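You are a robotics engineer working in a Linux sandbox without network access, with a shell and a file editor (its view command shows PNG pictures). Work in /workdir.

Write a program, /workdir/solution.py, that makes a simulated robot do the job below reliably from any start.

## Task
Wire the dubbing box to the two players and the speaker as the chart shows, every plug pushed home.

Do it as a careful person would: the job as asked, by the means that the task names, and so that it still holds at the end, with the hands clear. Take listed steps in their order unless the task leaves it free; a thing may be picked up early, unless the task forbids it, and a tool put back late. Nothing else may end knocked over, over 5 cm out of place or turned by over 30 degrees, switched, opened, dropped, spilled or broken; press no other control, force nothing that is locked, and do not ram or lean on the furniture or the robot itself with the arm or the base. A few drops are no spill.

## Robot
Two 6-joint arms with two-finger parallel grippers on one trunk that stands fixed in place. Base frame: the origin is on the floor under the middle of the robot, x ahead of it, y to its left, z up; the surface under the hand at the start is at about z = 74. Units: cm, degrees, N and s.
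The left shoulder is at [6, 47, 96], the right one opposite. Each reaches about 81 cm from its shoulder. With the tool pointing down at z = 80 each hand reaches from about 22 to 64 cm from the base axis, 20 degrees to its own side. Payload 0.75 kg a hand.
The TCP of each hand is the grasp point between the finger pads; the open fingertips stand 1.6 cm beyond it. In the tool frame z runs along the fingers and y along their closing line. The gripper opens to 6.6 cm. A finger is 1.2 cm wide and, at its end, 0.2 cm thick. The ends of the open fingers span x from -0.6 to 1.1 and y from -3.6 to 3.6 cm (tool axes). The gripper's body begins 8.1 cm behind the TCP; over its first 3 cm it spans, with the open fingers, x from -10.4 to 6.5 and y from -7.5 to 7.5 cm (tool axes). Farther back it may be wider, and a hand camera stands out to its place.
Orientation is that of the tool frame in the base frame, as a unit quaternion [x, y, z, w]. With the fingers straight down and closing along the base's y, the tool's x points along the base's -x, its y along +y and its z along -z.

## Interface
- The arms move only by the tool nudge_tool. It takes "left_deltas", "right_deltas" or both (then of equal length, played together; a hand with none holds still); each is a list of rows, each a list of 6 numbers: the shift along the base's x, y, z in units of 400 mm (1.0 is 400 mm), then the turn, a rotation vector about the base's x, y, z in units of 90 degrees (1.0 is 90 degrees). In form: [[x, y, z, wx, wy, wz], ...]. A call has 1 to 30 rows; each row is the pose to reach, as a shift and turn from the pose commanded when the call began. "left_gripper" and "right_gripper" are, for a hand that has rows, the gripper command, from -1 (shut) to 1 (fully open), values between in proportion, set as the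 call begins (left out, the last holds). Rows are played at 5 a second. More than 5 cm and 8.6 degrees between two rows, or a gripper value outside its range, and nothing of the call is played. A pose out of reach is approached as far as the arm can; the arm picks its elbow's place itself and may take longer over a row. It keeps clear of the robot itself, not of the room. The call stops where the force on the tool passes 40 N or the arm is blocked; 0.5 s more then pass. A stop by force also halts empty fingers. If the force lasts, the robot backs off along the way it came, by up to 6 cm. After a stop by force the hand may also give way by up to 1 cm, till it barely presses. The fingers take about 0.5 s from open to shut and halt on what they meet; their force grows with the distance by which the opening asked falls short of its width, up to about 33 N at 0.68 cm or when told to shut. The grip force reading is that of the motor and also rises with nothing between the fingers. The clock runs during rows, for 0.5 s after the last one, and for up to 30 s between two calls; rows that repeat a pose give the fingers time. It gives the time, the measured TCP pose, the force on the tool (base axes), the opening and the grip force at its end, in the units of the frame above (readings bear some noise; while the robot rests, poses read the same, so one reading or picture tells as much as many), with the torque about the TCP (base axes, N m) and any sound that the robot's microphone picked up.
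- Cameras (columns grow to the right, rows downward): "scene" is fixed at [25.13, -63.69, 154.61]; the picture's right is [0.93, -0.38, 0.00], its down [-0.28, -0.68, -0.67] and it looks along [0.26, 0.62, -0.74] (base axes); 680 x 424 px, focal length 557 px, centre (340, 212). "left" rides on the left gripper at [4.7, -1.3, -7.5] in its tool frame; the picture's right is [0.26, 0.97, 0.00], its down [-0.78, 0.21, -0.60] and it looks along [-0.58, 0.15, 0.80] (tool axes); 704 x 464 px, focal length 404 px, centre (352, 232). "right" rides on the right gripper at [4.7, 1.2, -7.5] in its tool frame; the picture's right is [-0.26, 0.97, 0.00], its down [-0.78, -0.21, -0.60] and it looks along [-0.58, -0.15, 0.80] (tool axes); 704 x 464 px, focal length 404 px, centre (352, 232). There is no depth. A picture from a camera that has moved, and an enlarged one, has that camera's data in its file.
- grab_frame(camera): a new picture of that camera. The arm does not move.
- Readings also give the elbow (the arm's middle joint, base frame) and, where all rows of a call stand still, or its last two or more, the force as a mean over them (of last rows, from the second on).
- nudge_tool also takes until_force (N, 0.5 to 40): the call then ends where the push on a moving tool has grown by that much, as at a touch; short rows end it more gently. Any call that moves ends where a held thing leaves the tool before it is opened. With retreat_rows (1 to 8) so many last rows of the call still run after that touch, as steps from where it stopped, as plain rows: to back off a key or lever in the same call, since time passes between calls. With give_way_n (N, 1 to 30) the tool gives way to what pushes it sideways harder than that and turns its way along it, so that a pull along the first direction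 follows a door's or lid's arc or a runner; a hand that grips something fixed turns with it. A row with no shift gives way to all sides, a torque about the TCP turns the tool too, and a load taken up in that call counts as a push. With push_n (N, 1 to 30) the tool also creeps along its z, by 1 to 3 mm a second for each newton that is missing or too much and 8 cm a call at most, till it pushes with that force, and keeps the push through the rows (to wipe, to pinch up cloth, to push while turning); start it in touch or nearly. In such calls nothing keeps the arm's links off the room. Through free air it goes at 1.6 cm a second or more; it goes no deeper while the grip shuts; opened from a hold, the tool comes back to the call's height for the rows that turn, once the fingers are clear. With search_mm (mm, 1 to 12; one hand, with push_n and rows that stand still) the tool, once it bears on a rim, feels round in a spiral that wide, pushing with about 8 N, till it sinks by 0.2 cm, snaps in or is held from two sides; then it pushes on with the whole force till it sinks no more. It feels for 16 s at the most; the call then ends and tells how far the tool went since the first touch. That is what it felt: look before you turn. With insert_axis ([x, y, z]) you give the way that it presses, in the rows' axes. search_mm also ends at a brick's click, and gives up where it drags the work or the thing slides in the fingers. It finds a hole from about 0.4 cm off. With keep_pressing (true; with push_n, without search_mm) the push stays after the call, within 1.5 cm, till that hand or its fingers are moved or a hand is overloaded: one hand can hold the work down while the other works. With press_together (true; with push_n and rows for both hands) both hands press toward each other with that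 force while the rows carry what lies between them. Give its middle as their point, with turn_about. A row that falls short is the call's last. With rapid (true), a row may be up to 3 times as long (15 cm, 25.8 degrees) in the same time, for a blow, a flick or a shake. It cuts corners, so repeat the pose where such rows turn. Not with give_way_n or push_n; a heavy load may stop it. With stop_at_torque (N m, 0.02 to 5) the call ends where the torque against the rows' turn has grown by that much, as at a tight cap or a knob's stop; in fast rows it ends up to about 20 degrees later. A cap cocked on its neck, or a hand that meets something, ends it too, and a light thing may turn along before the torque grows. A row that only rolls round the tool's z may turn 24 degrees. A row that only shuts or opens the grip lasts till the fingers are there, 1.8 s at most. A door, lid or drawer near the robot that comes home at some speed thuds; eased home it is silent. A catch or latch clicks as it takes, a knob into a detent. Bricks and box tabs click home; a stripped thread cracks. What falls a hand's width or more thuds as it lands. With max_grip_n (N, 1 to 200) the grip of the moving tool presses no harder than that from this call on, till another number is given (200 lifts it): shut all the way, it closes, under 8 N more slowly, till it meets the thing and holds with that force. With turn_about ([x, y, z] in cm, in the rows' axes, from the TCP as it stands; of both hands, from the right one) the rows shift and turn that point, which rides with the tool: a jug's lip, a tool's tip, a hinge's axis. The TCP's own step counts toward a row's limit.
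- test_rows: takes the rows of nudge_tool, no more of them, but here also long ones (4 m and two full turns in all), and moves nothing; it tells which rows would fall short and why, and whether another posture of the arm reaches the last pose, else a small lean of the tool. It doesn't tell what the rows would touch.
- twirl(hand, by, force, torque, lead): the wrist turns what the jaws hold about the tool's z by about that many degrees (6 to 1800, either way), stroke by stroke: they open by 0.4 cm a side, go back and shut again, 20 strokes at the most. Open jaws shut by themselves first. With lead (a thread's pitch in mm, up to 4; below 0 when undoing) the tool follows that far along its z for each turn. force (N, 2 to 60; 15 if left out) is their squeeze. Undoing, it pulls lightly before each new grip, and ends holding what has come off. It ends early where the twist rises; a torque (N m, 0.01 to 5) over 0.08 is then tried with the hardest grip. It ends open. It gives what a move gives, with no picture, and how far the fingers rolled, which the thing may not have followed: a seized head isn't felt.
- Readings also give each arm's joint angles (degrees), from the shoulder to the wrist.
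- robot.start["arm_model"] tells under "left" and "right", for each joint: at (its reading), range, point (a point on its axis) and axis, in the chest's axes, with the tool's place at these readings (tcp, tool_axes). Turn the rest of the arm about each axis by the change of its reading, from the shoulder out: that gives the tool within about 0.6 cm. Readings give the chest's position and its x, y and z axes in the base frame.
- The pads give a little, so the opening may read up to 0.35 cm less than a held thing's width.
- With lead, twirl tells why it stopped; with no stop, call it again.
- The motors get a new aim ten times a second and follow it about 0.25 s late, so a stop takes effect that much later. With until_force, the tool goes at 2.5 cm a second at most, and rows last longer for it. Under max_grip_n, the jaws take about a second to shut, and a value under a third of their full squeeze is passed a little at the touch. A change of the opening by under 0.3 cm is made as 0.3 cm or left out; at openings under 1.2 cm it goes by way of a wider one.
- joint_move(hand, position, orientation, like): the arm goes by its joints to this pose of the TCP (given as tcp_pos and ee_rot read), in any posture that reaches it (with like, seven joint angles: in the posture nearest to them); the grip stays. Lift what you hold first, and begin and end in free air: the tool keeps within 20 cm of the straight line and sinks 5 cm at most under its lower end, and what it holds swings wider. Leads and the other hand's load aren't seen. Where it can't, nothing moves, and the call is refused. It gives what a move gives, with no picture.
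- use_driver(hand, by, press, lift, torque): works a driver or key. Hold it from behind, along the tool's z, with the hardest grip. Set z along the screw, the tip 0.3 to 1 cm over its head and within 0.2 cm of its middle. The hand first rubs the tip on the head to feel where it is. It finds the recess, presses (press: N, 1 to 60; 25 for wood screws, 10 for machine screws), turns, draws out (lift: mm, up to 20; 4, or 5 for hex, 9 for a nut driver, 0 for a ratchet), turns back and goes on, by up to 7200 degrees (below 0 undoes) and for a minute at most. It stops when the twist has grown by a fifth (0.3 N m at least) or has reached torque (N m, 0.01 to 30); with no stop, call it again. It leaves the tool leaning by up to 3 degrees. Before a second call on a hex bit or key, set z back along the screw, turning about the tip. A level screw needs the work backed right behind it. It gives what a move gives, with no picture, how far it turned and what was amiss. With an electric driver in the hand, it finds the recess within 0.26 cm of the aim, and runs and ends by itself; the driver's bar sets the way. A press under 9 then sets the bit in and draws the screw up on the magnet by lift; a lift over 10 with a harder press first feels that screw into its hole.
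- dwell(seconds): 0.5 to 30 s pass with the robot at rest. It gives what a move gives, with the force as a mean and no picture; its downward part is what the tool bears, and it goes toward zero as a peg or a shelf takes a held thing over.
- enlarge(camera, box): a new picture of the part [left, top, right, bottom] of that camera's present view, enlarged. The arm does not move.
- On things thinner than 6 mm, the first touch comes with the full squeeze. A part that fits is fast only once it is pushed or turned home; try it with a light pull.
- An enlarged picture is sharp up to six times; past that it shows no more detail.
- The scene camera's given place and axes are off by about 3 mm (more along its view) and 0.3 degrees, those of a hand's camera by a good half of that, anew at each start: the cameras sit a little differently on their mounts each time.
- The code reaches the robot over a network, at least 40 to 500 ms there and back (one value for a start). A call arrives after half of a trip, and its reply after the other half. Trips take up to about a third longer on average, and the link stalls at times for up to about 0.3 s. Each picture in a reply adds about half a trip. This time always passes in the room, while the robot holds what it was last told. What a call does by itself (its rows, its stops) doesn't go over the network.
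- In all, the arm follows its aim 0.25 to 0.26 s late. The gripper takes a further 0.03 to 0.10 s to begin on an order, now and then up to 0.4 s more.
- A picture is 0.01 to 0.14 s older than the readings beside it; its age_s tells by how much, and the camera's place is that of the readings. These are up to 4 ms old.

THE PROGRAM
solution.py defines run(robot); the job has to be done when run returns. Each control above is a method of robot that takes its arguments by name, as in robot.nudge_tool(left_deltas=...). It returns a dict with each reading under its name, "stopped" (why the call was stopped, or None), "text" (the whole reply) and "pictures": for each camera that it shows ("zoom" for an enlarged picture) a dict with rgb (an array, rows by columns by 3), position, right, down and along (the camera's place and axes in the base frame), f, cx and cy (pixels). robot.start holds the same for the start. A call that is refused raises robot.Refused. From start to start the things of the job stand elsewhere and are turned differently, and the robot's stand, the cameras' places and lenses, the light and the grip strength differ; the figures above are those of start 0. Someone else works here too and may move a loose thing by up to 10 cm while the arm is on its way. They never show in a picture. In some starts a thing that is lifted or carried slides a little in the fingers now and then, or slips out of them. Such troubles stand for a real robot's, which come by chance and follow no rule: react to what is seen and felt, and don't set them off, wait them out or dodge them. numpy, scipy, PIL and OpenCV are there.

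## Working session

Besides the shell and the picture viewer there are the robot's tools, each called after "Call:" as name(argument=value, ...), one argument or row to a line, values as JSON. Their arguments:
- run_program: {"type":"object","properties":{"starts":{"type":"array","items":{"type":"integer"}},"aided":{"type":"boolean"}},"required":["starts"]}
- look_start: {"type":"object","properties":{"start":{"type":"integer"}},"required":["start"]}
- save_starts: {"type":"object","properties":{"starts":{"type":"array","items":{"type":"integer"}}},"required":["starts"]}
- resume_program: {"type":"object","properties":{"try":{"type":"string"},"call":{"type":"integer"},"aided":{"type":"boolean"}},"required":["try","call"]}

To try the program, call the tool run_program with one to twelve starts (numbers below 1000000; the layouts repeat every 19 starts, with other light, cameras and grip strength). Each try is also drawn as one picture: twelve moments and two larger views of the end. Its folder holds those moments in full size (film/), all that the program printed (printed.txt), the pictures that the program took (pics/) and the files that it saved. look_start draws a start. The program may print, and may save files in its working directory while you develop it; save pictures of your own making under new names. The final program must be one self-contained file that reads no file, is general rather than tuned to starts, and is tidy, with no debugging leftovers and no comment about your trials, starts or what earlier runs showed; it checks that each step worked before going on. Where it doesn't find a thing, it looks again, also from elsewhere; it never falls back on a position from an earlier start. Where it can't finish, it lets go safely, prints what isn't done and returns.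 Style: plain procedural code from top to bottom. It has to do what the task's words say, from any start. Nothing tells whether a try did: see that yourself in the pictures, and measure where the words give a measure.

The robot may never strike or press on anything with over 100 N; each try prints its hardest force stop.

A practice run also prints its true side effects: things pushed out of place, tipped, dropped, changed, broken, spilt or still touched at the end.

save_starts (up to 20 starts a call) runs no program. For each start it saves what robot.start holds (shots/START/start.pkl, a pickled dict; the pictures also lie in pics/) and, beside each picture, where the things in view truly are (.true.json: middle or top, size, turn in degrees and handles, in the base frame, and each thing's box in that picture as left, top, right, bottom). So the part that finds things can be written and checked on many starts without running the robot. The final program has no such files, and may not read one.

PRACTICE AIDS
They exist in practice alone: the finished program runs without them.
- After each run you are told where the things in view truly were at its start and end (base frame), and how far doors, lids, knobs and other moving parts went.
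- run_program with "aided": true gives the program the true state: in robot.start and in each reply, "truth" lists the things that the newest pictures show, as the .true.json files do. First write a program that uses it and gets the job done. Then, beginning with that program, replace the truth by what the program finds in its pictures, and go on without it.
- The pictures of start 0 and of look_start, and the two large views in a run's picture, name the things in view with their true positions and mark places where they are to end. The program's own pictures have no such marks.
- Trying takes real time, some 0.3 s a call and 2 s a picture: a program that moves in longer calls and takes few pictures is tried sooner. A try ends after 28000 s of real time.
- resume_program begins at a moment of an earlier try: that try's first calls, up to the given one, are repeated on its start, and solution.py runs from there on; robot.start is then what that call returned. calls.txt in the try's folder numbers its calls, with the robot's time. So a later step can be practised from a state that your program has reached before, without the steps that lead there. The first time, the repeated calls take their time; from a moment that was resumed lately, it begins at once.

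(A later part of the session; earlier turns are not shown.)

```bash
cd /workdir; cat src/p1_arm.py
```

```text
from itertools import product

import cv2
import numpy as np
from scipy import ndimage
from scipy.optimize import least_squares
from scipy.spatial.transform import Rotation

HANDS = ("left", "right")
SIDE = {"left": 1, "right": -1}
UP = np.array([0.0, 0.0, 1.0])

# The arm: lengths in cm, joint limits in the angles that forward() takes.
UPPER_ARM, FOREARM, HAND_LENGTH = 30.58, 30.0, 19.97
JOINT_LOW = np.radians([-120, -80, 29, -125, 14, -168])
JOINT_HIGH = np.radians([120, 79, 155, 125, 117, 168])
FULL_OPENING = 6.6
PLAY = np.radians([0.25, 0.57, 0.33, 0.03, 0.03, 0.1])          # by so much friction holds each joint back
STIFFNESS = 100 * np.degrees([2.4, 2.6, 4.0, 0.4, 1.2, 0.4])    # N cm for each radian


# ---------------------------------------------------------------- geometry

def unit(v):
    v = np.asarray(v, float)
    return v / np.linalg.norm(v, axis=-1, keepdims=True)


def turn_matrix(vector):
    return Rotation.from_rotvec(vector).as_matrix()


def turn_vector(matrix):
    return Rotation.from_matrix(matrix).as_rotvec()


def about(axis, angle):
    """Rotation matrices about the x (0), y (1) or z (2) axis."""
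    angle = np.asarray(angle, float)
    i, j = (axis + 1) % 3, (axis + 2) % 3
    m = np.zeros(angle.shape + (3, 3))
    m[..., axis, axis] = 1
    m[..., i, i] = m[..., j, j] = np.cos(angle)
    m[..., j, i] = np.sin(angle)
    m[..., i, j] = -np.sin(angle)
    return m


def wrap(angle):
    return (angle + np.pi) % (2 * np.pi) - np.pi


def level(heading):
    return np.stack([np.cos(heading), np.sin(heading), np.zeros_like(heading)], -1)


def bearing(direction):
    return np.arctan2(direction[1], direction[0])


def tool_frame(heading, lean, roll=0.0):
    """Tool axes over a level line: the fingers lean forward along it and are rolled about it."""
    return about(2, heading) @ about(0, roll) @ about(1, np.pi - lean)


def forward(arm, q):
    """TCP and tool axes for joint angles (any number of postures at once)."""
    upper = about(2, q[..., 0]) @ about(1, q[..., 1])
    fore = upper @ about(1, q[..., 2])
    tool = fore @ about(2, q[..., 3]) @ about(1, q[..., 4]) @ about(2, q[..., 5])
    reach = UPPER_ARM * upper[..., 2] + FOREARM * fore[..., 2] + HAND_LENGTH * tool[..., 2]
    return arm["shoulder"] + reach, tool


def inverse(arm, p, axes, near=None):
    """Joint angles for a tool pose; out of reach, those of the stretched arm."""
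    wrist = p - HAND_LENGTH * axes[:, 2] - arm["shoulder"]
    out = np.hypot(wrist[0], wrist[1])
    span = np.clip(np.hypot(out, wrist[2]), 1.0, UPPER_ARM + FOREARM - 1e-6)
    swing = np.arctan2(wrist[1], wrist[0])
    lift = np.arctan2(out, wrist[2]) - np.arccos((UPPER_ARM**2 + span**2 - FOREARM**2) / (2 * UPPER_ARM * span))
    bend = np.arccos((span**2 - UPPER_ARM**2 - FOREARM**2) / (2 * UPPER_ARM * FOREARM))
    m = (about(2, swing) @ about(1, lift + bend)).T @ axes
    q = np.array([swing, lift, bend, np.arctan2(m[1, 2], m[0, 2]),
                  np.arccos(np.clip(m[2, 2], -1, 1)), np.arctan2(m[2, 1], -m[2, 0])])
    if near is not None:
        flipped = np.r_[q[:3], wrap(q[3] + np.pi), -q[4], wrap(q[5] + np.pi)]
        if np.abs(flipped - near).sum() < np.abs(q - near).sum():
            return flipped
    return q


def jacobian(arm, q, point=(0, 0, 0)):
    """Shift (cm) and turn of a point of the tool for each radian of each joint."""
    p, axes = forward(arm, q + 1e-5 * np.vstack([np.zeros(6), np.eye(6)]))
    p = p + axes @ np.asarray(point, float)
    return np.hstack([p[1:] - p[0], turn_vector(axes[1:] @ axes[0].T)]).T / 1e-5


# ---------------------------------------------------------------- arms and cameras

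def camera_axes(picture):
    axes = np.stack([picture["right"], picture["down"], picture["along"]], 1)
    return Rotation.from_matrix(axes).as_matrix()


def new_arm(robot, hand):
    """All that is known about one arm. Its joint and camera errors are measured later."""
    model, picture = robot.start["arm_model"][hand], robot.start["pictures"][hand]
    chest = np.array(robot.start["chest position"])
    tool = Rotation.from_matrix(np.array(model["tool_axes"]).T).as_matrix()
    arm = {"robot": robot, "hand": hand, "side": SIDE[hand], "shoulder": chest + model["point"][1],
           "eye": tool.T @ (picture["position"] - chest - model["tcp"]),
           "eye_axes": tool.T @ camera_axes(picture), "error": np.zeros(12),
           "f": picture["f"], "size": np.array(picture["rgb"].shape[1::-1]),
           "load": np.zeros(6), "held": None, "parked": False}
    take_readings(arm, robot.start)
    arm["aim"] = arm["read"]
    return arm


def take_readings(arm, reply):
    hand = arm["hand"]
    read = np.array(reply[hand + "_joint angles"])[[0, 1, 3, 4, 5, 6]]
    rough = np.radians(read * [-arm["side"], 1, 1, -arm["side"], 1, -arm["side"]])
    axes = Rotation.from_quat(reply[hand + "_ee_rot"]).as_matrix()
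    arm["read"] = inverse(arm, np.array(reply[hand + "_tcp_pos"]), axes, rough)
    arm["force"] = np.array(reply.get(hand + "_mean force", reply[hand + "_force"]))
    arm["torque"] = np.array(reply[hand + "_torque"])
    arm["opening"] = reply[hand + "_opening"]
    arm["stopped"] = reply["stopped"]
    arm["told"] = reply["text"]


def joints(arm):
    return arm["read"] + arm["error"][:6]


def tool_pose(arm):
    return forward(arm, joints(arm))


def eye_pose(arm, read, error):
    """Where the hand's camera truly is at these joint readings."""
    p, axes = forward(arm, read + error[:6])
    return p + axes @ (arm["eye"] + error[6:9]), axes @ turn_matrix(error[9:]) @ arm["eye_axes"]


def place_view(view):
    arm = view["arm"]
    view["at"], view["axes"] = eye_pose(arm, view["read"], arm["error"])
    view["tool"] = forward(arm, view["read"] + arm["error"][:6])
    return view


def make_view(arm, picture):
    axes = camera_axes(picture) @ arm["eye_axes"].T
    read = inverse(arm, picture["position"] - axes @ arm["eye"], axes, arm["read"])
    return place_view({"arm": arm, "read": read, "rgb": picture["rgb"], "f": picture["f"], "opening": arm["opening"],
                       "centre": np.array([picture["cx"], picture["cy"]]) - 0.5})


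def look(arm):
    return make_view(arm, arm["robot"].grab_frame(camera=arm["hand"])["pictures"][arm["hand"]])


def look_enlarged(arm, spot, times):
    """An enlarged picture of what lies round a spot."""
    at, axes = eye_pose(arm, arm["read"], arm["error"])
    half = arm["size"] / (2 * times)
    pixel = project({"at": at, "axes": axes, "f": arm["f"], "centre": arm["size"] / 2}, spot)
    pixel = np.clip(pixel, half, arm["size"] - half)
    box = [int(round(edge)) for edge in np.r_[pixel - half, pixel + half]]
    return make_view(arm, arm["robot"].enlarge(camera=arm["hand"], box=box)["pictures"]["zoom"])


def project(view, points):
    local = (np.asarray(points) - view["at"]) @ view["axes"]
    return view["centre"] + view["f"] * local[..., :2] / np.maximum(local[..., 2:], 0.05)


def sample(image, pixels):
    """The image's values at fractional pixels; zero outside it."""
    flat = np.clip(pixels, -9, 9999).reshape(pixels.shape[0], -1, 2).astype(np.float32)
    return cv2.remap(image, flat, None, cv2.INTER_LINEAR).reshape(pixels.shape[:-1] + image.shape[2:])


# ---------------------------------------------------------------- moving

def drive(arm, aims, opening=None, touching=False, **options):
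    """Send the motors' aim through these joint angles, and keep track of how far the joints trail it."""
    hand, before = arm["hand"], arm["read"]
    p, axes = forward(arm, np.vstack([arm["aim"], aims]))
    rows = np.hstack([(p[1:] - p[0]) / 40, turn_vector(axes[1:] @ axes[0].T) / (np.pi / 2)])
    options[hand + "_deltas"] = rows.round(7).tolist()
    if opening is not None:
        options[hand + "_gripper"] = float(np.clip(2 * opening / FULL_OPENING - 1, -1, 1))
    take_readings(arm, arm["robot"].nudge_tool(**options))
    moved, lag = arm["read"] - before, aims[-1] - arm["read"]
    notes = [l for l in arm["told"].split("\n") if not l.startswith(("left", "right", "chest", "clock", "stops so"))]  #DBG
    if notes: D("   !!", hand, notes, tool_pose(arm)[0])  #DBG
    if arm["stopped"]:
        lag = arm["load"] = np.zeros(6)
    elif not touching:
        sliding = np.clip(moved / np.radians(0.15), -1, 1) ** 3
        expected = sliding * PLAY + (1 - np.abs(sliding)) * np.clip(lag, -PLAY, PLAY)
        trust = 0.6 - 0.25 * np.abs(sliding) + np.abs(moved).max() / np.radians(40)
        lag += np.minimum(trust, 1) * (expected - lag)
    arm["aim"] = arm["read"] + lag
    return not arm["stopped"]


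def grip(arm, opening):
    return drive(arm, [arm["aim"]] * 2, opening, touching=True)


def follow(arm, postures, load=None, **options):
    """Move through true postures, the first being the present one, leading each joint by its friction.

    load is the further lead that makes the tool press on something; it changes evenly along the way."""
    lead = np.clip((arm["aim"] - arm["load"] - arm["read"]) / PLAY, -1, 1)
    loads = np.linspace(arm["load"], np.zeros(6) if load is None else load, len(postures))
    aims = [arm["aim"]]
    for before, q, pressing in zip(postures, postures[1:], loads[1:]):
        lead = np.clip(lead + (q - before) / np.radians(0.025), -1, 1)
        aim = q - arm["error"][:6] + lead * PLAY + pressing
        p, axes = forward(arm, np.array([aims[-1], aim]))
        length = max(np.linalg.norm(p[1] - p[0]) / 4.7, np.linalg.norm(turn_vector(axes[1] @ axes[0].T)) / 0.14)
        aims += list(np.linspace(aims[-1], aim, int(length) + 2)[1:])
    aims, arm["load"] = aims[1:] + aims[-1:], loads[-1]
    return all(drive(arm, aims[first:first + 30], touching=load is not None or first + 30 < len(aims), **options)
               for first in range(0, len(aims), 30))


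def move(arm, *poses, step=2.0, **options):
    """Move the tool along straight lines through the poses."""
    postures = [joints(arm)]
    p, axes = tool_pose(arm)
    for goal, goal_axes in poses:
        shift, turn = goal - p, turn_vector(goal_axes @ axes.T)
        count = int(max(np.linalg.norm(shift) / step, np.linalg.norm(turn) / np.radians(6))) + 1
        for part in np.arange(1, count + 1) / count:
            postures.append(inverse(arm, p + part * shift, turn_matrix(part * turn) @ axes, postures[-1]))
        p, axes = goal, goal_axes
    return follow(arm, postures, **options)


def shift_tool(arm, shift, **options):
    p, axes = tool_pose(arm)
    return move(arm, (p + shift, axes), **options)


def lead_for(arm, point, force):
    """How far the motors' aim must lead the joints for a point of the tool to press with this force."""
    return force @ jacobian(arm, joints(arm), point)[:3] / STIFFNESS
```

```bash
cd /workdir; cat src/p2_sockets.py
```

```text
# ---------------------------------------------------------------- sockets and calibration

# The sockets from left to right: name, unit, place on its panel (cm to the left), light or dark collar.
SOCKETS = [("speaker INPUT", 0, 0.0, 1), ("tape LEFT", 1, 2.25, -1), ("tape RIGHT", 1, -2.25, -1)]
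SOCKETS += [("port %d" % (k + 1), 2, 10.0 - 4 * k, 1) for k in range(6)]
SOCKETS += [("video VIDEO", 3, 4.5, 1), ("video LEFT", 3, 0.0, 1), ("video RIGHT", 3, -4.5, 1)]
SOCKET_NAME = [s[0] for s in SOCKETS]
SOCKET_UNIT, SOCKET_PLACE, SOCKET_SHADE = (np.array([s[k] for s in SOCKETS]) for k in (1, 2, 3))
UNIT_PLACE = np.array([38.0, 20.3, 0.0, -24.5])     # roughly, when the units stand side by side
UNIT_LEFT = np.array([6.5, 13.3, 13.5, 9.6])        # the panels' ends, from the middle of their sockets
UNIT_RIGHT = np.array([-3.5, -5.8, -13.5, -20.4])
UNIT_HEIGHT = np.array([17.0, 11.0, 9.0, 10.5])
COLLAR_RADIUS = 0.85
SOCKET_HEIGHT = 4.0
ERROR_SPREAD = np.r_[np.radians([1.2, 0.8, 0.8, 3.5, 2.0, 2.0]), [0.15] * 3, np.radians([0.2] * 3)]
SPOKES = np.stack([np.cos(np.arange(36) * np.pi / 18), np.sin(np.arange(36) * np.pi / 18)], 1)


def fit_ellipse(points):
    """Middle, half axes (as columns) and relative roughness of the ellipse through the points."""
    middle, size, angle = cv2.fitEllipse(points.astype(np.float32))
    shape = about(2, np.radians(angle))[:2, :2] * np.maximum(np.nan_to_num(size), 0.1) / 2
    radii = np.linalg.norm((points - middle) @ np.linalg.inv(shape).T, axis=1)
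    return np.array(middle), shape, radii.std()


def refine_collar(grey, middle, shape, shade):
    """The exact outline of a roughly known collar, or None if it is no collar."""
    steps = np.linspace(0.7, 1.3, 37)
    profile = shade * sample(grey, middle + steps[:, None, None] * (SPOKES @ shape.T))
    inner, outer = np.median(profile[:3]), np.median(profile[-3:])
    contrast = inner - outer
    if contrast < max(10, (0.2 if shade > 0 else 0.38) * max(abs(inner), abs(outer))):
        return None
    drop = np.maximum(profile[:-1] - profile[1:], 0) ** 2 + 1e-9
    edge = (steps[1:] + steps[:-1]) / 2 @ drop / drop.sum(0)
    middle, shape, rough = fit_ellipse(middle + edge[:, None] * (SPOKES @ shape.T))
    hole, collar = sample(grey, middle + np.array([0.05, 0.65])[:, None, None] * (SPOKES @ shape.T))
    if not rough < 0.025 or collar.std() > 0.15 * contrast:
        return None
    if shade > 0 and collar.mean() - hole.mean() < 0.25 * contrast:
        return None
    return {"pixel": middle, "shape": shape, "shade": shade}


def find_collars(view):
    """The round collars of the empty sockets in a picture, with their places in the camera's frame."""
    grey = cv2.GaussianBlur(view["rgb"].astype(np.float32).mean(2), (0, 0), 0.7)
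    found = []
    for threshold in np.geomspace(20, 235, 26):
        for shade in (1, -1):
            mask = (shade * grey > shade * threshold).astype(np.uint8)
            outlines, tree = cv2.findContours(mask, cv2.RETR_CCOMP, cv2.CHAIN_APPROX_NONE)
            for outline, links in zip(outlines, tree[0] if outlines else []):
                if links[3] >= 0 or not 20 <= len(outline) <= 700:
                    continue
                middle, shape, rough = fit_ellipse(outline[:, 0])
                small, large = np.sort(np.linalg.norm(shape, axis=0))
                if small < max(3, 0.3 * large) or not rough * small < 0.35 + 0.024 * small:
                    continue
                if any(np.linalg.norm(middle - c["pixel"]) < 3 and c["shade"] == shade
                       and 0.7 < large / np.linalg.norm(c["shape"], axis=0).max() < 1.4 for c in found):
                    continue
                collar = refine_collar(grey, middle, shape * (1 + 0.5 / large), shade)
                if collar:
                    found.append(collar)
    for collar in found:
        ray = np.r_[(collar["pixel"] - view["centre"]) / view["f"], 1]
        across = (np.eye(3) - np.outer(unit(ray), unit(ray)))[:, :2] @ collar["shape"] / view["f"]
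        collar["local"] = ray * COLLAR_RADIUS / np.linalg.norm(across, 2)
    return found


def name_collars(views, table):
    """Decide which socket each collar in the views is, and return the sockets' rough places.

    A beam search over the views; each guess carries a linear estimate of both arms' joint errors, of the
    row of units (place, slant, stretch, height) and of each unit's own shift and turn."""
    along = UNIT_PLACE[SOCKET_UNIT] + SOCKET_PLACE
    design = np.zeros((len(SOCKETS), 3, 29))
    design[:, :, 12:15] = np.eye(3)
    design[:, 0, 15] = design[:, 1, 16] = along
    for k, owner in enumerate(SOCKET_UNIT):
        design[k, :2, 17 + 2 * owner:19 + 2 * owner] = np.eye(2)
        design[k, 0, 25 + owner] = SOCKET_PLACE[k]
    mean = np.r_[np.zeros(12), 55, 0, table + SOCKET_HEIGHT, 0, 1, np.zeros(12)]
    spread = np.r_[ERROR_SPREAD[:6], ERROR_SPREAD[:6], 15, 25, 1.5, 0.25, 0.015, [3.5] * 2, [2.0, 1.0] * 3, [0.2] * 4]
    beam = [(0.0, mean, np.diag(spread**2), [])]
    unexplained = 14.0
    for view in views:
        arm, seen = view["arm"], []
        for collar in view["collars"]:
            collar["socket"] = None
            ray = view["axes"] @ collar["local"]
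            point = view["at"] + ray
            if abs(point[2] - table - SOCKET_HEIGHT) < 6 and np.linalg.norm(ray) < 52 and 30 < point[0] < 78:
                moved = np.zeros((3, 29))
                first = 6 * HANDS.index(arm["hand"])
                local = (point - view["tool"][0]) @ view["tool"][1]
                moved[:, first:first + 6] = jacobian(arm, view["read"] + arm["error"][:6], local)[:3]
                point = point - moved[:, first:first + 6] @ arm["error"][:6]
                seen.append((collar, point, design - moved, 0.3**2 * np.eye(3) + 0.04**2 * np.outer(ray, ray)))
        for collar, point, model, noise in sorted(seen, key=lambda s: s[0]["local"][2]):
            grown = []
            for cost, mean, cov, names in beam:
                grown.append((cost + unexplained, mean, cov, names))
                miss = point - model @ mean
                doubt = model @ cov @ model.transpose(0, 2, 1) + noise
                odds = np.einsum("ki,kij,kj->k", miss, np.linalg.inv(doubt), miss)
                width = np.log(np.linalg.det(doubt) / np.linalg.det(noise))
                for k in np.flatnonzero((odds < unexplained) & (SOCKET_SHADE == collar["shade"])):
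                    gain = cov @ model[k].T @ np.linalg.inv(doubt[k])
                    grown.append((cost + odds[k] + 0.5 * width[k], mean + gain @ miss[k],
                                  cov - gain @ doubt[k] @ gain.T, names + [(collar, k)]))
            beam = sorted(grown, key=lambda guess: guess[0])[:80]
    for collar, k in beam[0][3]:
        collar["socket"] = k
    return design @ beam[0][1]


def socket_places(units, height):
    """The sockets' places for units given as rows of x, y and the heading into the panel."""
    x, y, heading = units[SOCKET_UNIT].T
    return np.stack([x - SOCKET_PLACE * np.sin(heading), y + SOCKET_PLACE * np.cos(heading),
                     np.full(len(SOCKETS), height)], 1)


def collar_misfit(eyes, eye_axes, rays, places, headings):
    """Cast the collars' outlines onto their panels: the offset, radius and ovalness of each, over its range."""
    normal = np.stack([np.cos(headings), np.sin(headings), 0 * headings], 1)
    rays = np.einsum("nij,nkj->nki", eye_axes, rays)
    depth = np.einsum("ni,ni->n", places - eyes, normal)[:, None] / np.einsum("nki,ni->nk", rays, normal)
    hits = (eyes - places)[:, None] + rays * depth[..., None]
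    flat = np.einsum("nki,ni->nk", hits, np.cross(UP, normal)) + 1j * hits[..., 2]
    middle = flat.mean(1, keepdims=True)
    for _ in range(2):
        radius = np.abs(flat - middle)
        spoke = (flat - middle) / radius
        excess = radius - radius.mean(1, keepdims=True)
        middle = middle + 2 * (excess * spoke).mean(1, keepdims=True)
    oval = 2 * (excess * spoke**2).mean(1)
    parts = [middle[:, 0].real, middle[:, 0].imag, radius.mean(1) - COLLAR_RADIUS, oval.real, oval.imag]
    return np.stack(parts, 1) / np.linalg.norm(places - eyes, axis=1)[:, None]


def outline_rays(view, collar):
    pixels = collar["pixel"] + SPOKES[::3] @ collar["shape"].T
    return np.c_[(pixels - view["centre"]) / view["f"], np.ones(len(pixels))]


def calibrate(cell):
    """Fit the arms' errors and the units' places to all collars seen so far."""
    arms, views = list(cell["arms"].values()), cell["views"]
    rough = name_collars(views, cell["table"])
    seen = [(view, c) for arm in arms for view in views if view["arm"] is arm
            for c in view["collars"] if c["socket"] is not None]
    if len(seen) < 8:
        return False
    which = np.array([c["socket"] for _, c in seen])
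    rays = np.array([outline_rays(view, c) for view, c in seen])
    reads = [np.array([view["read"] for view, _ in seen if view["arm"] is arm]).reshape(-1, 6) for arm in arms]
    heading = np.arctan2(rough[-1, 0] - rough[0, 0], rough[0, 1] - rough[-1, 1])
    units = np.array([np.r_[rough[SOCKET_UNIT == k, :2].mean(0), heading] for k in range(4)])

    def unpack(x):
        return x[:24].reshape(2, 12) * ERROR_SPREAD, units + x[24:36].reshape(4, 3) * [2, 2, 0.15], rough[0, 2] + x[36]

    def misfit(x):
        errors, placed, height = unpack(x)
        eyes, eye_axes = (np.concatenate(part) for part in zip(*map(eye_pose, arms, reads, errors)))
        off = collar_misfit(eyes, eye_axes, rays, socket_places(placed, height)[which], placed[SOCKET_UNIT[which], 2])
        return np.r_[(off / [6e-4, 6e-4, 1e-3, 4e-4, 4e-4]).ravel(), x]

    first = np.r_[np.ravel([arm["error"] / ERROR_SPREAD for arm in arms]), np.zeros(13)]
    fit = least_squares(misfit, first, loss="soft_l1", f_scale=5, max_nfev=25)
    fit = least_squares(misfit, fit.x, loss="cauchy", f_scale=4, max_nfev=25)
    errors, cell["units"], height = unpack(fit.x)
    cell["table"] = height - SOCKET_HEIGHT
    cell["sockets"] = socket_places(cell["units"], height)
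    for arm, error in zip(arms, errors):
        arm["error"] = error
    for view in views:
        place_view(view)
    good = np.abs(fit.fun[:5 * len(seen)].reshape(-1, 5)).max(1) < 5
    cell["sightings"] = np.bincount(which[good], minlength=len(SOCKETS))
    cell["fit"] = (fit.fun[:5 * len(seen)].reshape(-1, 5), good, np.array([np.linalg.norm(c["local"]) for _, c in seen]), which)  #DBG
    return good.mean() > 0.85


def clearance(cell, points):
    """How far in front of the nearest panel the points are; negative behind the panels."""
    offset = np.asarray(points)[..., None, :2] - cell["units"][:, :2]
    cos, sin = np.cos(cell["units"][:, 2]), np.sin(cell["units"][:, 2])
    before = -offset[..., 0] * cos - offset[..., 1] * sin
    along = offset[..., 1] * cos - offset[..., 0] * sin
    beside = np.maximum(np.maximum(along - UNIT_LEFT, UNIT_RIGHT - along), 0)
    return np.where(beside > 0, np.hypot(np.maximum(before, 0), beside), before).min(-1)



def measure_collar(view, place, heading, shade, reach=0.8):
    """The exact place of a collar near the given one, and how much of its rim was seen."""
    grey = cv2.GaussianBlur(view["rgb"].astype(np.float32).mean(2), (0, 0), 0.5 + view["f"] / 1200)
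    plane, grain = about(2, heading)[:, 1:].T, 0.025
    ticks = np.arange(-round((reach + 1.0) / grain), round((reach + 1.0) / grain) + 1) * grain
    flat = np.stack(np.meshgrid(ticks, ticks), -1)
    patch = cv2.GaussianBlur(shade * np.log(sample(grey, project(view, place + flat @ plane)) + 12), (0, 0), 1.6)
    slope = np.stack(np.gradient(patch)[::-1], -1)
    slope /= np.linalg.norm(slope, axis=-1, keepdims=True) + 0.015
    middle = slice(len(ticks) // 2 - 40, len(ticks) // 2 + 41)
    radius = np.linalg.norm(flat[middle, middle], axis=-1, keepdims=True) + 1e-9
    ring = np.exp(-((radius - COLLAR_RADIUS) / 0.03) ** 2)
    votes = cv2.matchTemplate(np.float32(slope), np.float32(-flat[middle, middle] / radius * ring / ring.sum()), cv2.TM_CCORR)
    circle = np.r_[ticks[40 + np.array(cv2.minMaxLoc(votes)[3])], COLLAR_RADIUS]
    angles = np.arange(90) * np.pi / 45
    spokes = np.stack([np.cos(angles), np.sin(angles)], 1)
    design = np.c_[spokes, np.ones(len(spokes))]
    steps = np.linspace(-0.12, 0.12, 33)
    for width in (0.06, 0.03, 0.02, 0.015):
        points = place + (circle[:2] + (circle[2] + steps)[:, None, None] * spokes) @ plane
        profile = sample(grey, project(view, points))
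        drop = np.maximum(shade * (profile[:-2] - profile[2:]), 0) ** 2 + 1e-9
        off = steps[1:-1] @ drop / drop.sum(0)
        contrast = shade * np.log((profile[:8].mean(0) + 8) / (profile[-8:].mean(0) + 8))
        weight = (contrast > 0.2) / (1 + (off / width) ** 2) ** 2
        circle += np.linalg.solve((design.T * weight) @ design + 0.1 * np.eye(3), (design.T * weight) @ off)
    seen = np.mean((contrast > 0.2) & (np.abs(off) < 0.02))
    return view["at"] + (place + circle[:2] @ plane - view["at"]) * COLLAR_RADIUS / circle[2], seen
```

```bash
cd /workdir; cat src/p3_plugs.py
```

```text
# ---------------------------------------------------------------- seeing plugs

HUES = {"red": (3.5, 0.65), "orange": (24, 0.74), "yellow": (47, 0.67), "green": (127, 0.42), "blue": (221, 0.59)}
COLOURS = list(HUES) + ["white"]

# A plug along its axis, from its middle (cm): sleeve, body, pin.
SLEEVE_END, BODY_REAR, BODY_FRONT, PIN_TIP = -2.5, -1.5, 1.1, 2.5
BODY_RADIUS, CORD_RADIUS = 0.65, 0.2


def white_balance(views):
    """A camera's colour cast, taken from the grey surfaces that it has seen."""
    pixels = np.concatenate([view["rgb"][:200:4, ::4].reshape(-1, 3) for view in views]).astype(np.float32)
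    pixels = pixels[(pixels.min(1) > 40) & (pixels.min(1) > 0.7 * pixels.max(1))]
    return np.median(pixels / pixels.mean(1, keepdims=True), 0)


def colour_signal(view, colour):
    """How much of a lead's colour each pixel holds, and the pixel's brightness."""
    rgb = cv2.GaussianBlur(view["rgb"].astype(np.float32), (0, 0), 0.9) / view["arm"]["cast"]
    grey = rgb.mean(2)
    if colour == "white":
        return np.maximum(2 * rgb.min(2) - grey, 0), grey
    pure = cv2.cvtColor(np.float32([[[*HUES[colour], 1]]]), cv2.COLOR_HSV2RGB)[0, 0]
    tint = pure / pure.mean() - 1
    amount = rgb @ (tint / (tint @ tint))
    stray = np.abs(rgb @ (np.cross(tint, unit(np.ones(3))) / (tint @ tint)).astype(np.float32))
    allowed = (0.6 if colour in ("green", "blue") else 0.18) * np.abs(amount) + 2
    return np.maximum(amount, 0) * np.clip(2.5 - 2 * stray / allowed, 0, 1), grey


def colour_share(view, colour, signal, grey, scale):
    """From 0 to 1, how surely each pixel shows the lead, at a scale of so many pixels to the cm."""
    if colour != "white":
        return np.clip((signal / (grey + 6) - 0.3) / 0.35, 0, 1)
    width = int(2.0 * scale) | 1
    ground = cv2.morphologyEx(grey, cv2.MORPH_OPEN, np.ones((width, width), np.uint8))
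    return np.clip((signal / (ground + 4) - 1.05) / 0.25, 0, 1) * (signal > 0.75 * grey)


def pixel_rays(view, pixels):
    rays = np.concatenate([(pixels - view["centre"]) / view["f"], np.ones(pixels.shape[:-1] + (1,))], -1)
    return rays @ view["axes"].T


def plug_outline(middle, axis, eye):
    """Points on a plug's outline as seen from the eye, with tangents, outward directions and which are in sight."""
    ahead = (eye - middle) @ axis
    near = eye - middle - ahead * axis
    height = max(np.linalg.norm(near), 1.0)
    near = unit(near)
    side = np.cross(axis, near)
    rows = []
    for sign in (1, -1):
        rows += [(s, BODY_RADIUS, sign * np.arccos(BODY_RADIUS / height), 0, 0) for s in np.linspace(-1.3, 0.85, 12)]
        graze = np.arccos(np.clip((0.42 + 0.15 * (ahead - BODY_REAR)) / height, -0.9, 0.9))
        rows += [(s, 0.42 + 0.15 * (s - BODY_REAR), sign * graze, 0.15, 0) for s in np.linspace(-2.42, -1.7, 5)]
        rows += [(BODY_FRONT, 0.6, sign * (a if ahead < BODY_FRONT else np.pi - a), 0, 1)
                 for a in np.linspace(0.1, 1.1, 6)]
        rows += [(-1.46, 0.62, sign * (a if ahead > BODY_REAR else np.pi - a), 0, -1) for a in (0.9, 1.05, 1.2)]
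    s, radius, angle, slope, end = np.array(rows).T[..., None]
    spoke = np.cos(angle) * near + np.sin(angle) * side
    tangents = np.where(end == 0, axis + slope * spoke, np.cross(axis, spoke))
    hidden = (slope > 0) & (s > BODY_REAR - 0.1 - 0.5 * abs(ahead - BODY_REAR) / height)
    return middle + s * axis + radius * spoke, tangents, np.where(end == 0, spoke, end * axis), ~hidden[:, 0]


def outline_edges(view, signal, colour, middle, axis, reach):
    """Search up to reach cm across the expected outline for the plug's true edge."""
    points, tangents, outward, usable = plug_outline(middle, axis, view["at"])
    pixels = project(view, points)
    normals = unit((project(view, points + 0.01 * tangents) - pixels) @ [[0, 1], [-1, 0]] + 1e-12)
    normals *= np.sign(np.sum(normals * (project(view, points + 0.01 * outward) - pixels), 1, keepdims=True) + 1e-12)
    scale = view["f"] / max((middle - view["at"]) @ view["axes"][:, 2], 1.0)
    half = max(1.5, 0.035 * scale)
    steps = np.arange(-np.ceil(2 * reach * scale) - 2, np.ceil(2 * reach * scale) + 3) / 2
    inside, outside = (sample(signal, pixels[:, None] + (steps + d)[:, None] * normals[:, None]) for d in (-half, half))
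    fall = (inside - outside) / (np.percentile(inside, 80, axis=1, keepdims=True) + 6)
    strength = fall if colour == "white" else fall * np.clip(1.4 - outside / (inside + 1e-3), 0, 1)
    best = np.argmax(strength * (1 - 0.3 * (steps / steps[-1]) ** 2), 1)
    peak = fall[np.arange(len(best)), best]
    weight = np.maximum(fall - 0.5 * peak[:, None], 0) * (np.abs(steps - steps[best, None]) < 2 * half) + 1e-9
    found = pixels + (weight @ steps / weight.sum(1))[:, None] * normals
    usable &= np.all((pixels > 4) & (pixels < np.array(signal.shape[::-1]) - 5), 1)
    if view["opening"] < 1.7:
        x, y, z = ((points - view["tool"][0]) @ view["tool"][1]).T
        covered = (x < 1.0) & ((x > -0.55) | (y * view["arm"]["eye"][1] > 0))
        usable &= ~(covered & (np.abs(y) > view["opening"] / 2 - 0.15) & (z < 3.5))
    return found, normals, usable, peak > (0.07 if colour == "white" else 0.2), scale


def fit_plug(sights, colour, middle, axis, prior, reaches=(0.3, 0.2, 0.12, 0.08)):
    """Fit a plug's pose to its outline in (view, signal) pairs; prior(middle, axis) gives further misfits."""
    for reach in reaches:
        edges = [outline_edges(view, signal, colour, middle, axis, reach) for view, signal in sights]
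        across = np.linalg.svd(axis[None])[2][1:]

        def misfit(x):
            moved, turned = middle + x[:3], unit(axis + x[3:] @ across)
            parts = []
            for (view, _), (found, normals, usable, strong, scale) in zip(sights, edges):
                off = np.sum((project(view, plug_outline(moved, turned, view["at"])[0]) - found) * normals, 1)
                parts.append(off[usable & strong] / (0.5 + 0.012 * scale))
            return np.concatenate(parts), np.asarray(prior(moved, turned), float)

        x = np.zeros(5)
        off, belief = misfit(x)
        start = np.r_[off, belief]
        slopes = np.array([np.concatenate(misfit(1e-4 * e)) - start for e in np.eye(5)]).T / 1e-4
        for width in (8, 4, 2.5, 2, 2):
            now = start + slopes @ x
            weight = np.r_[1 / (1 + (now[:len(off)] / width) ** 2) ** 2, np.ones(len(belief))]
            firmness = (slopes.T * weight) @ slopes + np.diag([4, 4, 4, 10, 10])
            x = -np.linalg.solve(firmness, (slopes.T * weight) @ start)
        off = misfit(x)[0]
        middle, axis = middle + x[:3], unit(axis + x[3:] @ across)
    in_sight = sum(e[2].sum() for e in edges)
    return {"colour": colour, "middle": middle, "axis": axis, "sights": sights,
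            "match": np.sum(np.abs(off) < 2.2) / max(in_sight, 25)}


def lying_pattern(view, spots, headings):
    """Pixels that should, and should not, show the lead if a plug lay at these spots with these headings."""
    axis = level(headings)
    sight = unit(view["at"] - spots)
    side = unit(np.cross(axis, sight))
    slant = np.abs(np.sum(axis * sight, -1))
    rim = BODY_RADIUS * slant / np.sqrt(1 - slant**2)
    marks = [(s, t, 0, 1.0) for s in (-1.25, -0.55, 0.15, 0.85) for t in (-0.45, 0, 0.45)]
    marks += [(-1.9, 0, 0, 1.5), (-2.35, 0, 0, 1.5), (-2.9, 0, 0, 1.5)]
    marks += [(s, t, 0, -0.8) for s in (-1.25, -0.55, 0.15, 0.85) for t in (-0.9, 0.9)]
    marks += [(1.35, t, 1, -1.5) for t in (-0.4, 0, 0.4)] + [(-1.95, t, -0.6, -1.5) for t in (-0.58, 0.58)]
    s, t, extra, weight = np.array(marks).T
    points = spots[:, None] + (s + extra * rim[:, None])[..., None] * axis[:, None] + t[:, None] * side[:, None]
    return project(view, points), weight / weight[weight > 0].sum()


def fit_lying(cell, sights, colour, middle, axis):
    """Fit a plug that lies flat on the table or, where that fits badly, one that is propped up."""
    height = cell["table"] + BODY_RADIUS
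    flat = fit_plug(sights, colour, middle, axis, lambda m, a: [(m[2] - height) / 0.2, a[2] / 0.06])
    if flat["match"] > 0.85:
        return flat
    propped = fit_plug(sights, colour, flat["middle"], flat["axis"], lambda m, a: [m[2] - height - 0.5, a[2] / 0.3])
    return propped if propped["match"] > flat["match"] + 0.1 and propped["middle"][2] > height else flat


def find_lying(cell, view, colour):
    """The plugs of one colour that lie on the table in a picture, the surest first."""
    signal, grey = colour_signal(view, colour)
    height = view["at"][2] - cell["table"] - BODY_RADIUS
    share = colour_share(view, colour, signal, grey, view["f"] / max(height, 7.0))
    thick = cv2.distanceTransform(cv2.medianBlur((share > 0.5).astype(np.uint8), 3), cv2.DIST_L2, 5)
    rows, columns = np.nonzero((thick > 2) & (thick >= cv2.dilate(thick, np.ones((5, 5)))))
    rays = pixel_rays(view, np.stack([columns, rows], 1))
    depth = height / np.maximum(-rays[:, 2], 1e-3)
    radius = thick[rows, columns] * depth / view["f"]
    spots = view["at"] + depth[:, None] * rays
    likely = (radius > 0.34) & (radius < 1.4) & (unit(rays)[:, 2] < -0.5) & (clearance(cell, spots) > 0)
    grid = np.meshgrid(np.radians(np.arange(0, 360, 10)), np.linspace(-1, 1.25, 10), [-0.25, 0, 0.25])
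    headings, along, aside = (g.ravel() for g in grid)
    shifts = (about(2, headings) @ np.stack([along, aside, 0 * along], 1)[..., None])[..., 0]
    tried, guesses = [], []
    for spot in spots[likely][np.argsort(np.abs(radius[likely] - BODY_RADIUS))]:
        if len(tried) < 60 and all(np.linalg.norm(spot - other) > 0.7 for other in tried):
            tried.append(spot)
            pixels, weight = lying_pattern(view, spot + shifts, headings)
            scores = sample(share, pixels) @ weight
            best = np.argmax(scores)
            guesses.append((scores[best], spot + shifts[best], level(headings[best])))
    plugs = []
    for score, middle, axis in sorted(guesses, key=lambda guess: -guess[0])[:10]:
        if score > 0.5 and all(np.linalg.norm(middle - plug["guess"]) > 1.1 for plug in plugs):
            plug = dict(fit_lying(cell, [(view, signal)], colour, middle, axis), guess=middle)
            plug["sureness"] = (plug["match"] + score) / 2
            if plug["sureness"] > 0.6 and all(np.linalg.norm(plug["middle"] - p["middle"]) > 1.1 for p in plugs):
                plugs.append(plug)
    return sorted(plugs, key=lambda plug: -plug["sureness"])


def lead_mask(view, scale):
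    """Where a picture shows any of the leads."""
    signal, grey = colour_signal(view, "white")
    return np.maximum(colour_share(view, "white", signal, grey, scale), (grey - signal) / (grey + 12) > 0.3)


def clutter(view, mask, spot, axis, near):
    """How much of the places where the fingertips would come down beside a spot is taken by leads."""
    along, aside = np.meshgrid(np.linspace(-0.5, 0.5, 7), np.outer([1, -1], near + np.linspace(0, 0.5, 4)))
    points = spot + along[..., None] * axis + aside[..., None] * unit(np.cross(axis, view["at"] - spot))
    return sample(mask, project(view, points)).mean()


def trace_cord(cell, view, plug):
    """Points along a lying plug's cord, a centimetre apart, as far as the picture shows it."""
    signal, grey = colour_signal(view, plug["colour"])
    share = colour_share(view, plug["colour"], signal, grey, view["f"] / (view["at"][2] - cell["table"]))
    share = cv2.GaussianBlur(share, (0, 0), 1.5)
    kinks, bends = (g.ravel() for g in np.meshgrid(np.linspace(-0.45, 0.45, 19), np.linspace(-0.35, 0.35, 11)))
    turns = kinks[:, None] + bends[:, None] * np.arange(14) / 4
    heading = bearing(-plug["axis"])
    points = [np.r_[(plug["middle"] + SLEEVE_END * plug["axis"])[:2], cell["table"] + CORD_RADIUS + 0.1]]
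    while len(points) < 45:
        arcs = points[-1] + np.cumsum(level(heading + turns), 1) / 4
        scores = sample(share, project(view, arcs)).mean(1) - 0.3 * np.abs(kinks) - 0.3 * np.abs(bends)
        best = np.argmax(scores)
        if scores[best] < 0.25:
            break
        points.append(arcs[best, 3])
        heading += turns[best, 3]
    return np.array(points)


def measure_held(arm):
    """Look at the plug in the fingers and note how it sits there. False if it is not there."""
    held = arm["held"]
    p, axes = tool_pose(arm)
    view = look_enlarged(arm, p + axes @ held["middle"], 1.7)
    p, axes = view["tool"]
    sights = [(view, colour_signal(view, held["colour"])[0])]

    def prior(middle, axis):
        return np.r_[((middle - p) @ axes - held["middle"] * [1, 0, 1]) / [0.6, 0.2, 0.4],
                     (axis @ axes - held["axis"] * [1, 0, 1]) / [0.25, 0.02, 0.25]]

    best = {"match": 0}
    for slide, tilt in product((0, 0.6, -0.6), (0, 0.25, -0.25)):
        if best["match"] < 0.9:
            plug = fit_plug(sights, held["colour"], p + axes @ (held["middle"] + slide * held["axis"]),
                            axes @ about(1, tilt) @ held["axis"], prior, (0.4, 0.3, 0.2, 0.12, 0.08, 0.06))
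            best = max(plug, best, key=lambda fit: fit["match"])
    arm["held"] = dict(held, middle=(best["middle"] - p) @ axes, axis=best["axis"] @ axes)
    D("  held", arm["held"]["middle"], "lean", np.degrees(lean_of(arm["held"])), "skew", arm["held"]["axis"][1], "match", best["match"], "open", arm["opening"])  #DBG
    return best["match"] > 0.6
```

```bash
cd /workdir; cat src/p4_room.py
```

```text
# ---------------------------------------------------------------- finding room to move

# The hand's outline: parts made of rectangular sections (z, least x, most x, half width) in the tool frame.
FINGERS = np.array([[1.6, -0.3, 0.8, 0.25], [0, -0.9, 1.4, 1.1], [-3, -2.1, 2.5, 2.4], [-5.3, -2.8, 3.1, 2.9]])
HAND_PARTS = [[[-7.3, -2.5, 3.2, 7.6], [-9.8, -2.5, 3.2, 7.6]],
              [[-6.6, 4.0, 5.6, 2.6], [-9.0, 4.0, 6.5, 2.6]],
              [[-9.2, -10.4, -10.0, 2.3], [-10.7, -11.1, -6.4, 2.3], [-11.6, -11.5, 2.5, 2.5], [-13.4, -8.0, 3.0, 3.0]],
              [[-15.0, -3.8, 3.8, 3.8], [-23.0, -3.8, 3.8, 3.8]]]
PLATFORM_FRONT, PLATFORM_TOP = 17.3, 83.6           # the slab on which the arms stand
GRIP_POINT = np.array([0.25, 0.0, 1.1])             # where a plug's axis passes between the fingertips
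CRUISE_HEIGHT = 8.0


def hand_points(opening):
    points = []
    for part in [FINGERS + [0, 0, 0, opening / 2]] + HAND_PARTS:
        for first, last in zip(part, part[1:]):
            for z, low, high, half in np.linspace(first, last, 4):
                for y in np.linspace(-half, half, int(half) + 2):
                    points += [(low, y, z), (high, y, z)]
                points += [((low + high) / 2, half, z), ((low + high) / 2, -half, z)]
    return np.array(points)


def outside(*gaps):
    """Distance from a block, given the distances from its faces; negative inside it."""
    gaps = np.array(np.broadcast_arrays(*gaps))
    return np.linalg.norm(np.maximum(gaps, 0), axis=0) + np.minimum(gaps.max(0), 0)


def room_from_robot(arm, points):
    out = np.linalg.norm(points[..., :2] - arm["shoulder"][:2], axis=-1)
    above = points[..., 2] - PLATFORM_TOP
    return np.min([outside(points[..., 0] - PLATFORM_FRONT, above), outside(out - 11, above - 4), out - 8.5], 0)


def room_from_units(cell, points):
    """Distance of points from the units and from the plugs that sit in them."""
    gaps = []
    for owner, (x, y, heading) in enumerate(cell["units"]):
        into, along, up = np.moveaxis((points - [x, y, cell["table"]]) @ about(2, heading), -1, 0)
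        beside = np.maximum(along - UNIT_LEFT[owner], UNIT_RIGHT[owner] - along)
        gaps.append(outside(-into, beside, up - UNIT_HEIGHT[owner]))
        for k in cell["plugged"]:
            if SOCKET_UNIT[k] == owner:
                gaps.append(outside(-into - 3.5, np.hypot(along - SOCKET_PLACE[k], up - SOCKET_HEIGHT) - 0.55))
    return np.min(gaps, 0)


def room(cell, arm, postures, points):
    """The least distance of these points of the tool from anything solid, for each posture."""
    true, read = (p[..., None, :] + points @ np.swapaxes(axes, -1, -2)
                  for p, axes in (forward(arm, postures), forward(arm, postures - arm["error"][:6])))
    return np.min([room_from_units(cell, true), room_from_robot(arm, true), room_from_robot(arm, read)], (0, -1))


def awkwardness(cell, arm, p, axes, points=None, margin=0.4):
    """What speaks against a tool pose: a stretched arm, a straight wrist, little room. Infinite if it can't be had."""
    q = inverse(arm, p, axes)
    if np.any(q < JOINT_LOW) or np.any(q > JOINT_HIGH):
        return np.inf
    cost = np.sum(np.maximum(1 - np.minimum(q - JOINT_LOW, JOINT_HIGH - q) / np.radians([15, 5, 18, 15, 16, 15]), 0) ** 2)
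    if points is None:
        return 2 * cost
    spare = room(cell, arm, q, points) - margin
    return 2 * cost + 2 * max(1 - spare / 0.8, 0) ** 2 if spare > 0 else np.inf


def place_tcp(arm, postures, places):
    """Change the postures' three big joints so that the TCP comes to these places."""
    q = np.array(postures, float)
    for _ in range(8):
        p = forward(arm, q[:, None] + 1e-4 * np.eye(4, 6, -1))[0]
        slopes = (p[:, 1:] - p[:, :1]) / 1e-4
        step = np.linalg.solve(slopes @ slopes.transpose(0, 2, 1) + 4 * np.eye(3), slopes @ (places - p[:, 0])[..., None])
        q[:, :3] += np.clip(step[..., 0], -0.3, 0.3)
        q[:, 2] = np.maximum(q[:, 2], JOINT_LOW[2] - 0.1)
    return q


def route(arm, stops, step):
    """Postures from stop to stop: the TCP goes straight and the wrist's joints turn evenly."""
    path = [stops[0]]
    for first, last in zip(stops, stops[1:]):
        ends = forward(arm, np.array([first, last]))[0]
        count = int(np.ceil(max(np.linalg.norm(ends[1] - ends[0]) / step, np.abs(last - first).max() / 0.125) - 0.02))
        if count:
            path += list(place_tcp(arm, np.linspace(first, last, count + 1), np.linspace(*ends, count + 1))[1:])
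    return np.array(path + [stops[-1]] * (len(path) == 1))


def travel(cell, arm, p, axes, opening=None):
    """Bring the tool to a pose by a way that keeps clear of everything, with the other arm out of the way."""
    for other in cell["arms"].values():
        if other is not arm and not other["parked"] and not park(cell, other):
            return False
    arm["parked"] = False
    return go_round(cell, arm, p, axes, opening)


def go_round(cell, arm, p, axes, opening):
    ends = np.array([joints(arm), inverse(arm, p, axes)])
    places = forward(arm, ends)[0]
    points = hand_points(max(arm["opening"], opening or 0))
    if arm["held"]:
        points = np.vstack([points, arm["held"]["middle"] + PIN_TIP * arm["held"]["axis"]])
    at_ends = np.minimum(room(cell, arm, ends, points), 2.0) - 0.2
    cruise = cell["table"] + CRUISE_HEIGHT * (np.linalg.norm((places[1] - places[0])[:2]) > 7)
    ways = []
    for lift, back in sorted(product((0, 4, 8, 13, 20), (0, 3, 7, 12)), key=lambda way: 1.3 * way[0] + way[1]):
        via = places.copy()
        via[:, 2] = np.maximum(places[:, 2], cruise + lift)
        via[:, 0] += np.clip(middle_line(cell) - places[:, 0], -back, back)
        path = route(arm, [ends[0], *place_tcp(arm, ends, via), ends[1]], 2.5 if arm["held"] else 3.8)
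        gone = np.linalg.norm(forward(arm, path)[0][:, None] - places, axis=-1)
        wanted = np.minimum((at_ends + 0.15 * gone).min(1), 2.0)
        ways.append((np.min(room(cell, arm, path, points) - wanted), path))
        if ways[-1][0] > 0:
            break
    spare, path = max(ways, key=lambda way: way[0])
    if len(ways) > 1: D("   way", len(ways), lift, back, spare)  #DBG
    return spare > -1.5 and follow(arm, path, opening=opening)


def park(cell, arm):
    arm["parked"] = go_round(cell, arm, *parking_pose(arm), None)
    return arm["parked"]


def parking_pose(arm):
    return arm["shoulder"] + [22, -7 * arm["side"], 6], tool_frame(0, 0)


def middle_line(cell):
    """The x half way between the robot's platform and the units."""
    return (PLATFORM_FRONT + cell["units"][2, 0]) / 2


def vantage(cell, arm, spot, distance, heading, lean, opening):
    """The tool pose, as near as may be to the one described, from which the spot shows between the fingers."""
    points, sight = hand_points(opening), unit([0.6, 0, 2.0] - arm["eye"])
    changes = np.array(list(product((0, 25, -25, 50, -50, 90, -90, 135, -135, 180), (0, 12, -12, 24, -24, 36, 48),
                                    (0, 15, -15, 30, -30), (0, 3, 7))))
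    costs = np.abs(changes) @ [1 / 40, 1 / 20, 1 / 15, 1 / 5]
    for k in np.argsort(costs, kind="stable"):
        axes = tool_frame(*np.radians(changes[k, :3]) + [heading, lean, 0])
        eye = spot - (distance + changes[k, 3]) * axes @ sight
        p = eye - axes @ arm["eye"]
        if (axes @ sight)[2] < -0.6 and awkwardness(cell, arm, p, axes, points, 1.0) < 3:
            line = np.linspace(spot, eye, 12)[2:]
            if min(room_from_robot(arm, line).min(), room_from_units(cell, line).min()) > 0.3:
                return costs[k], p, axes
    return np.inf, None, None
```

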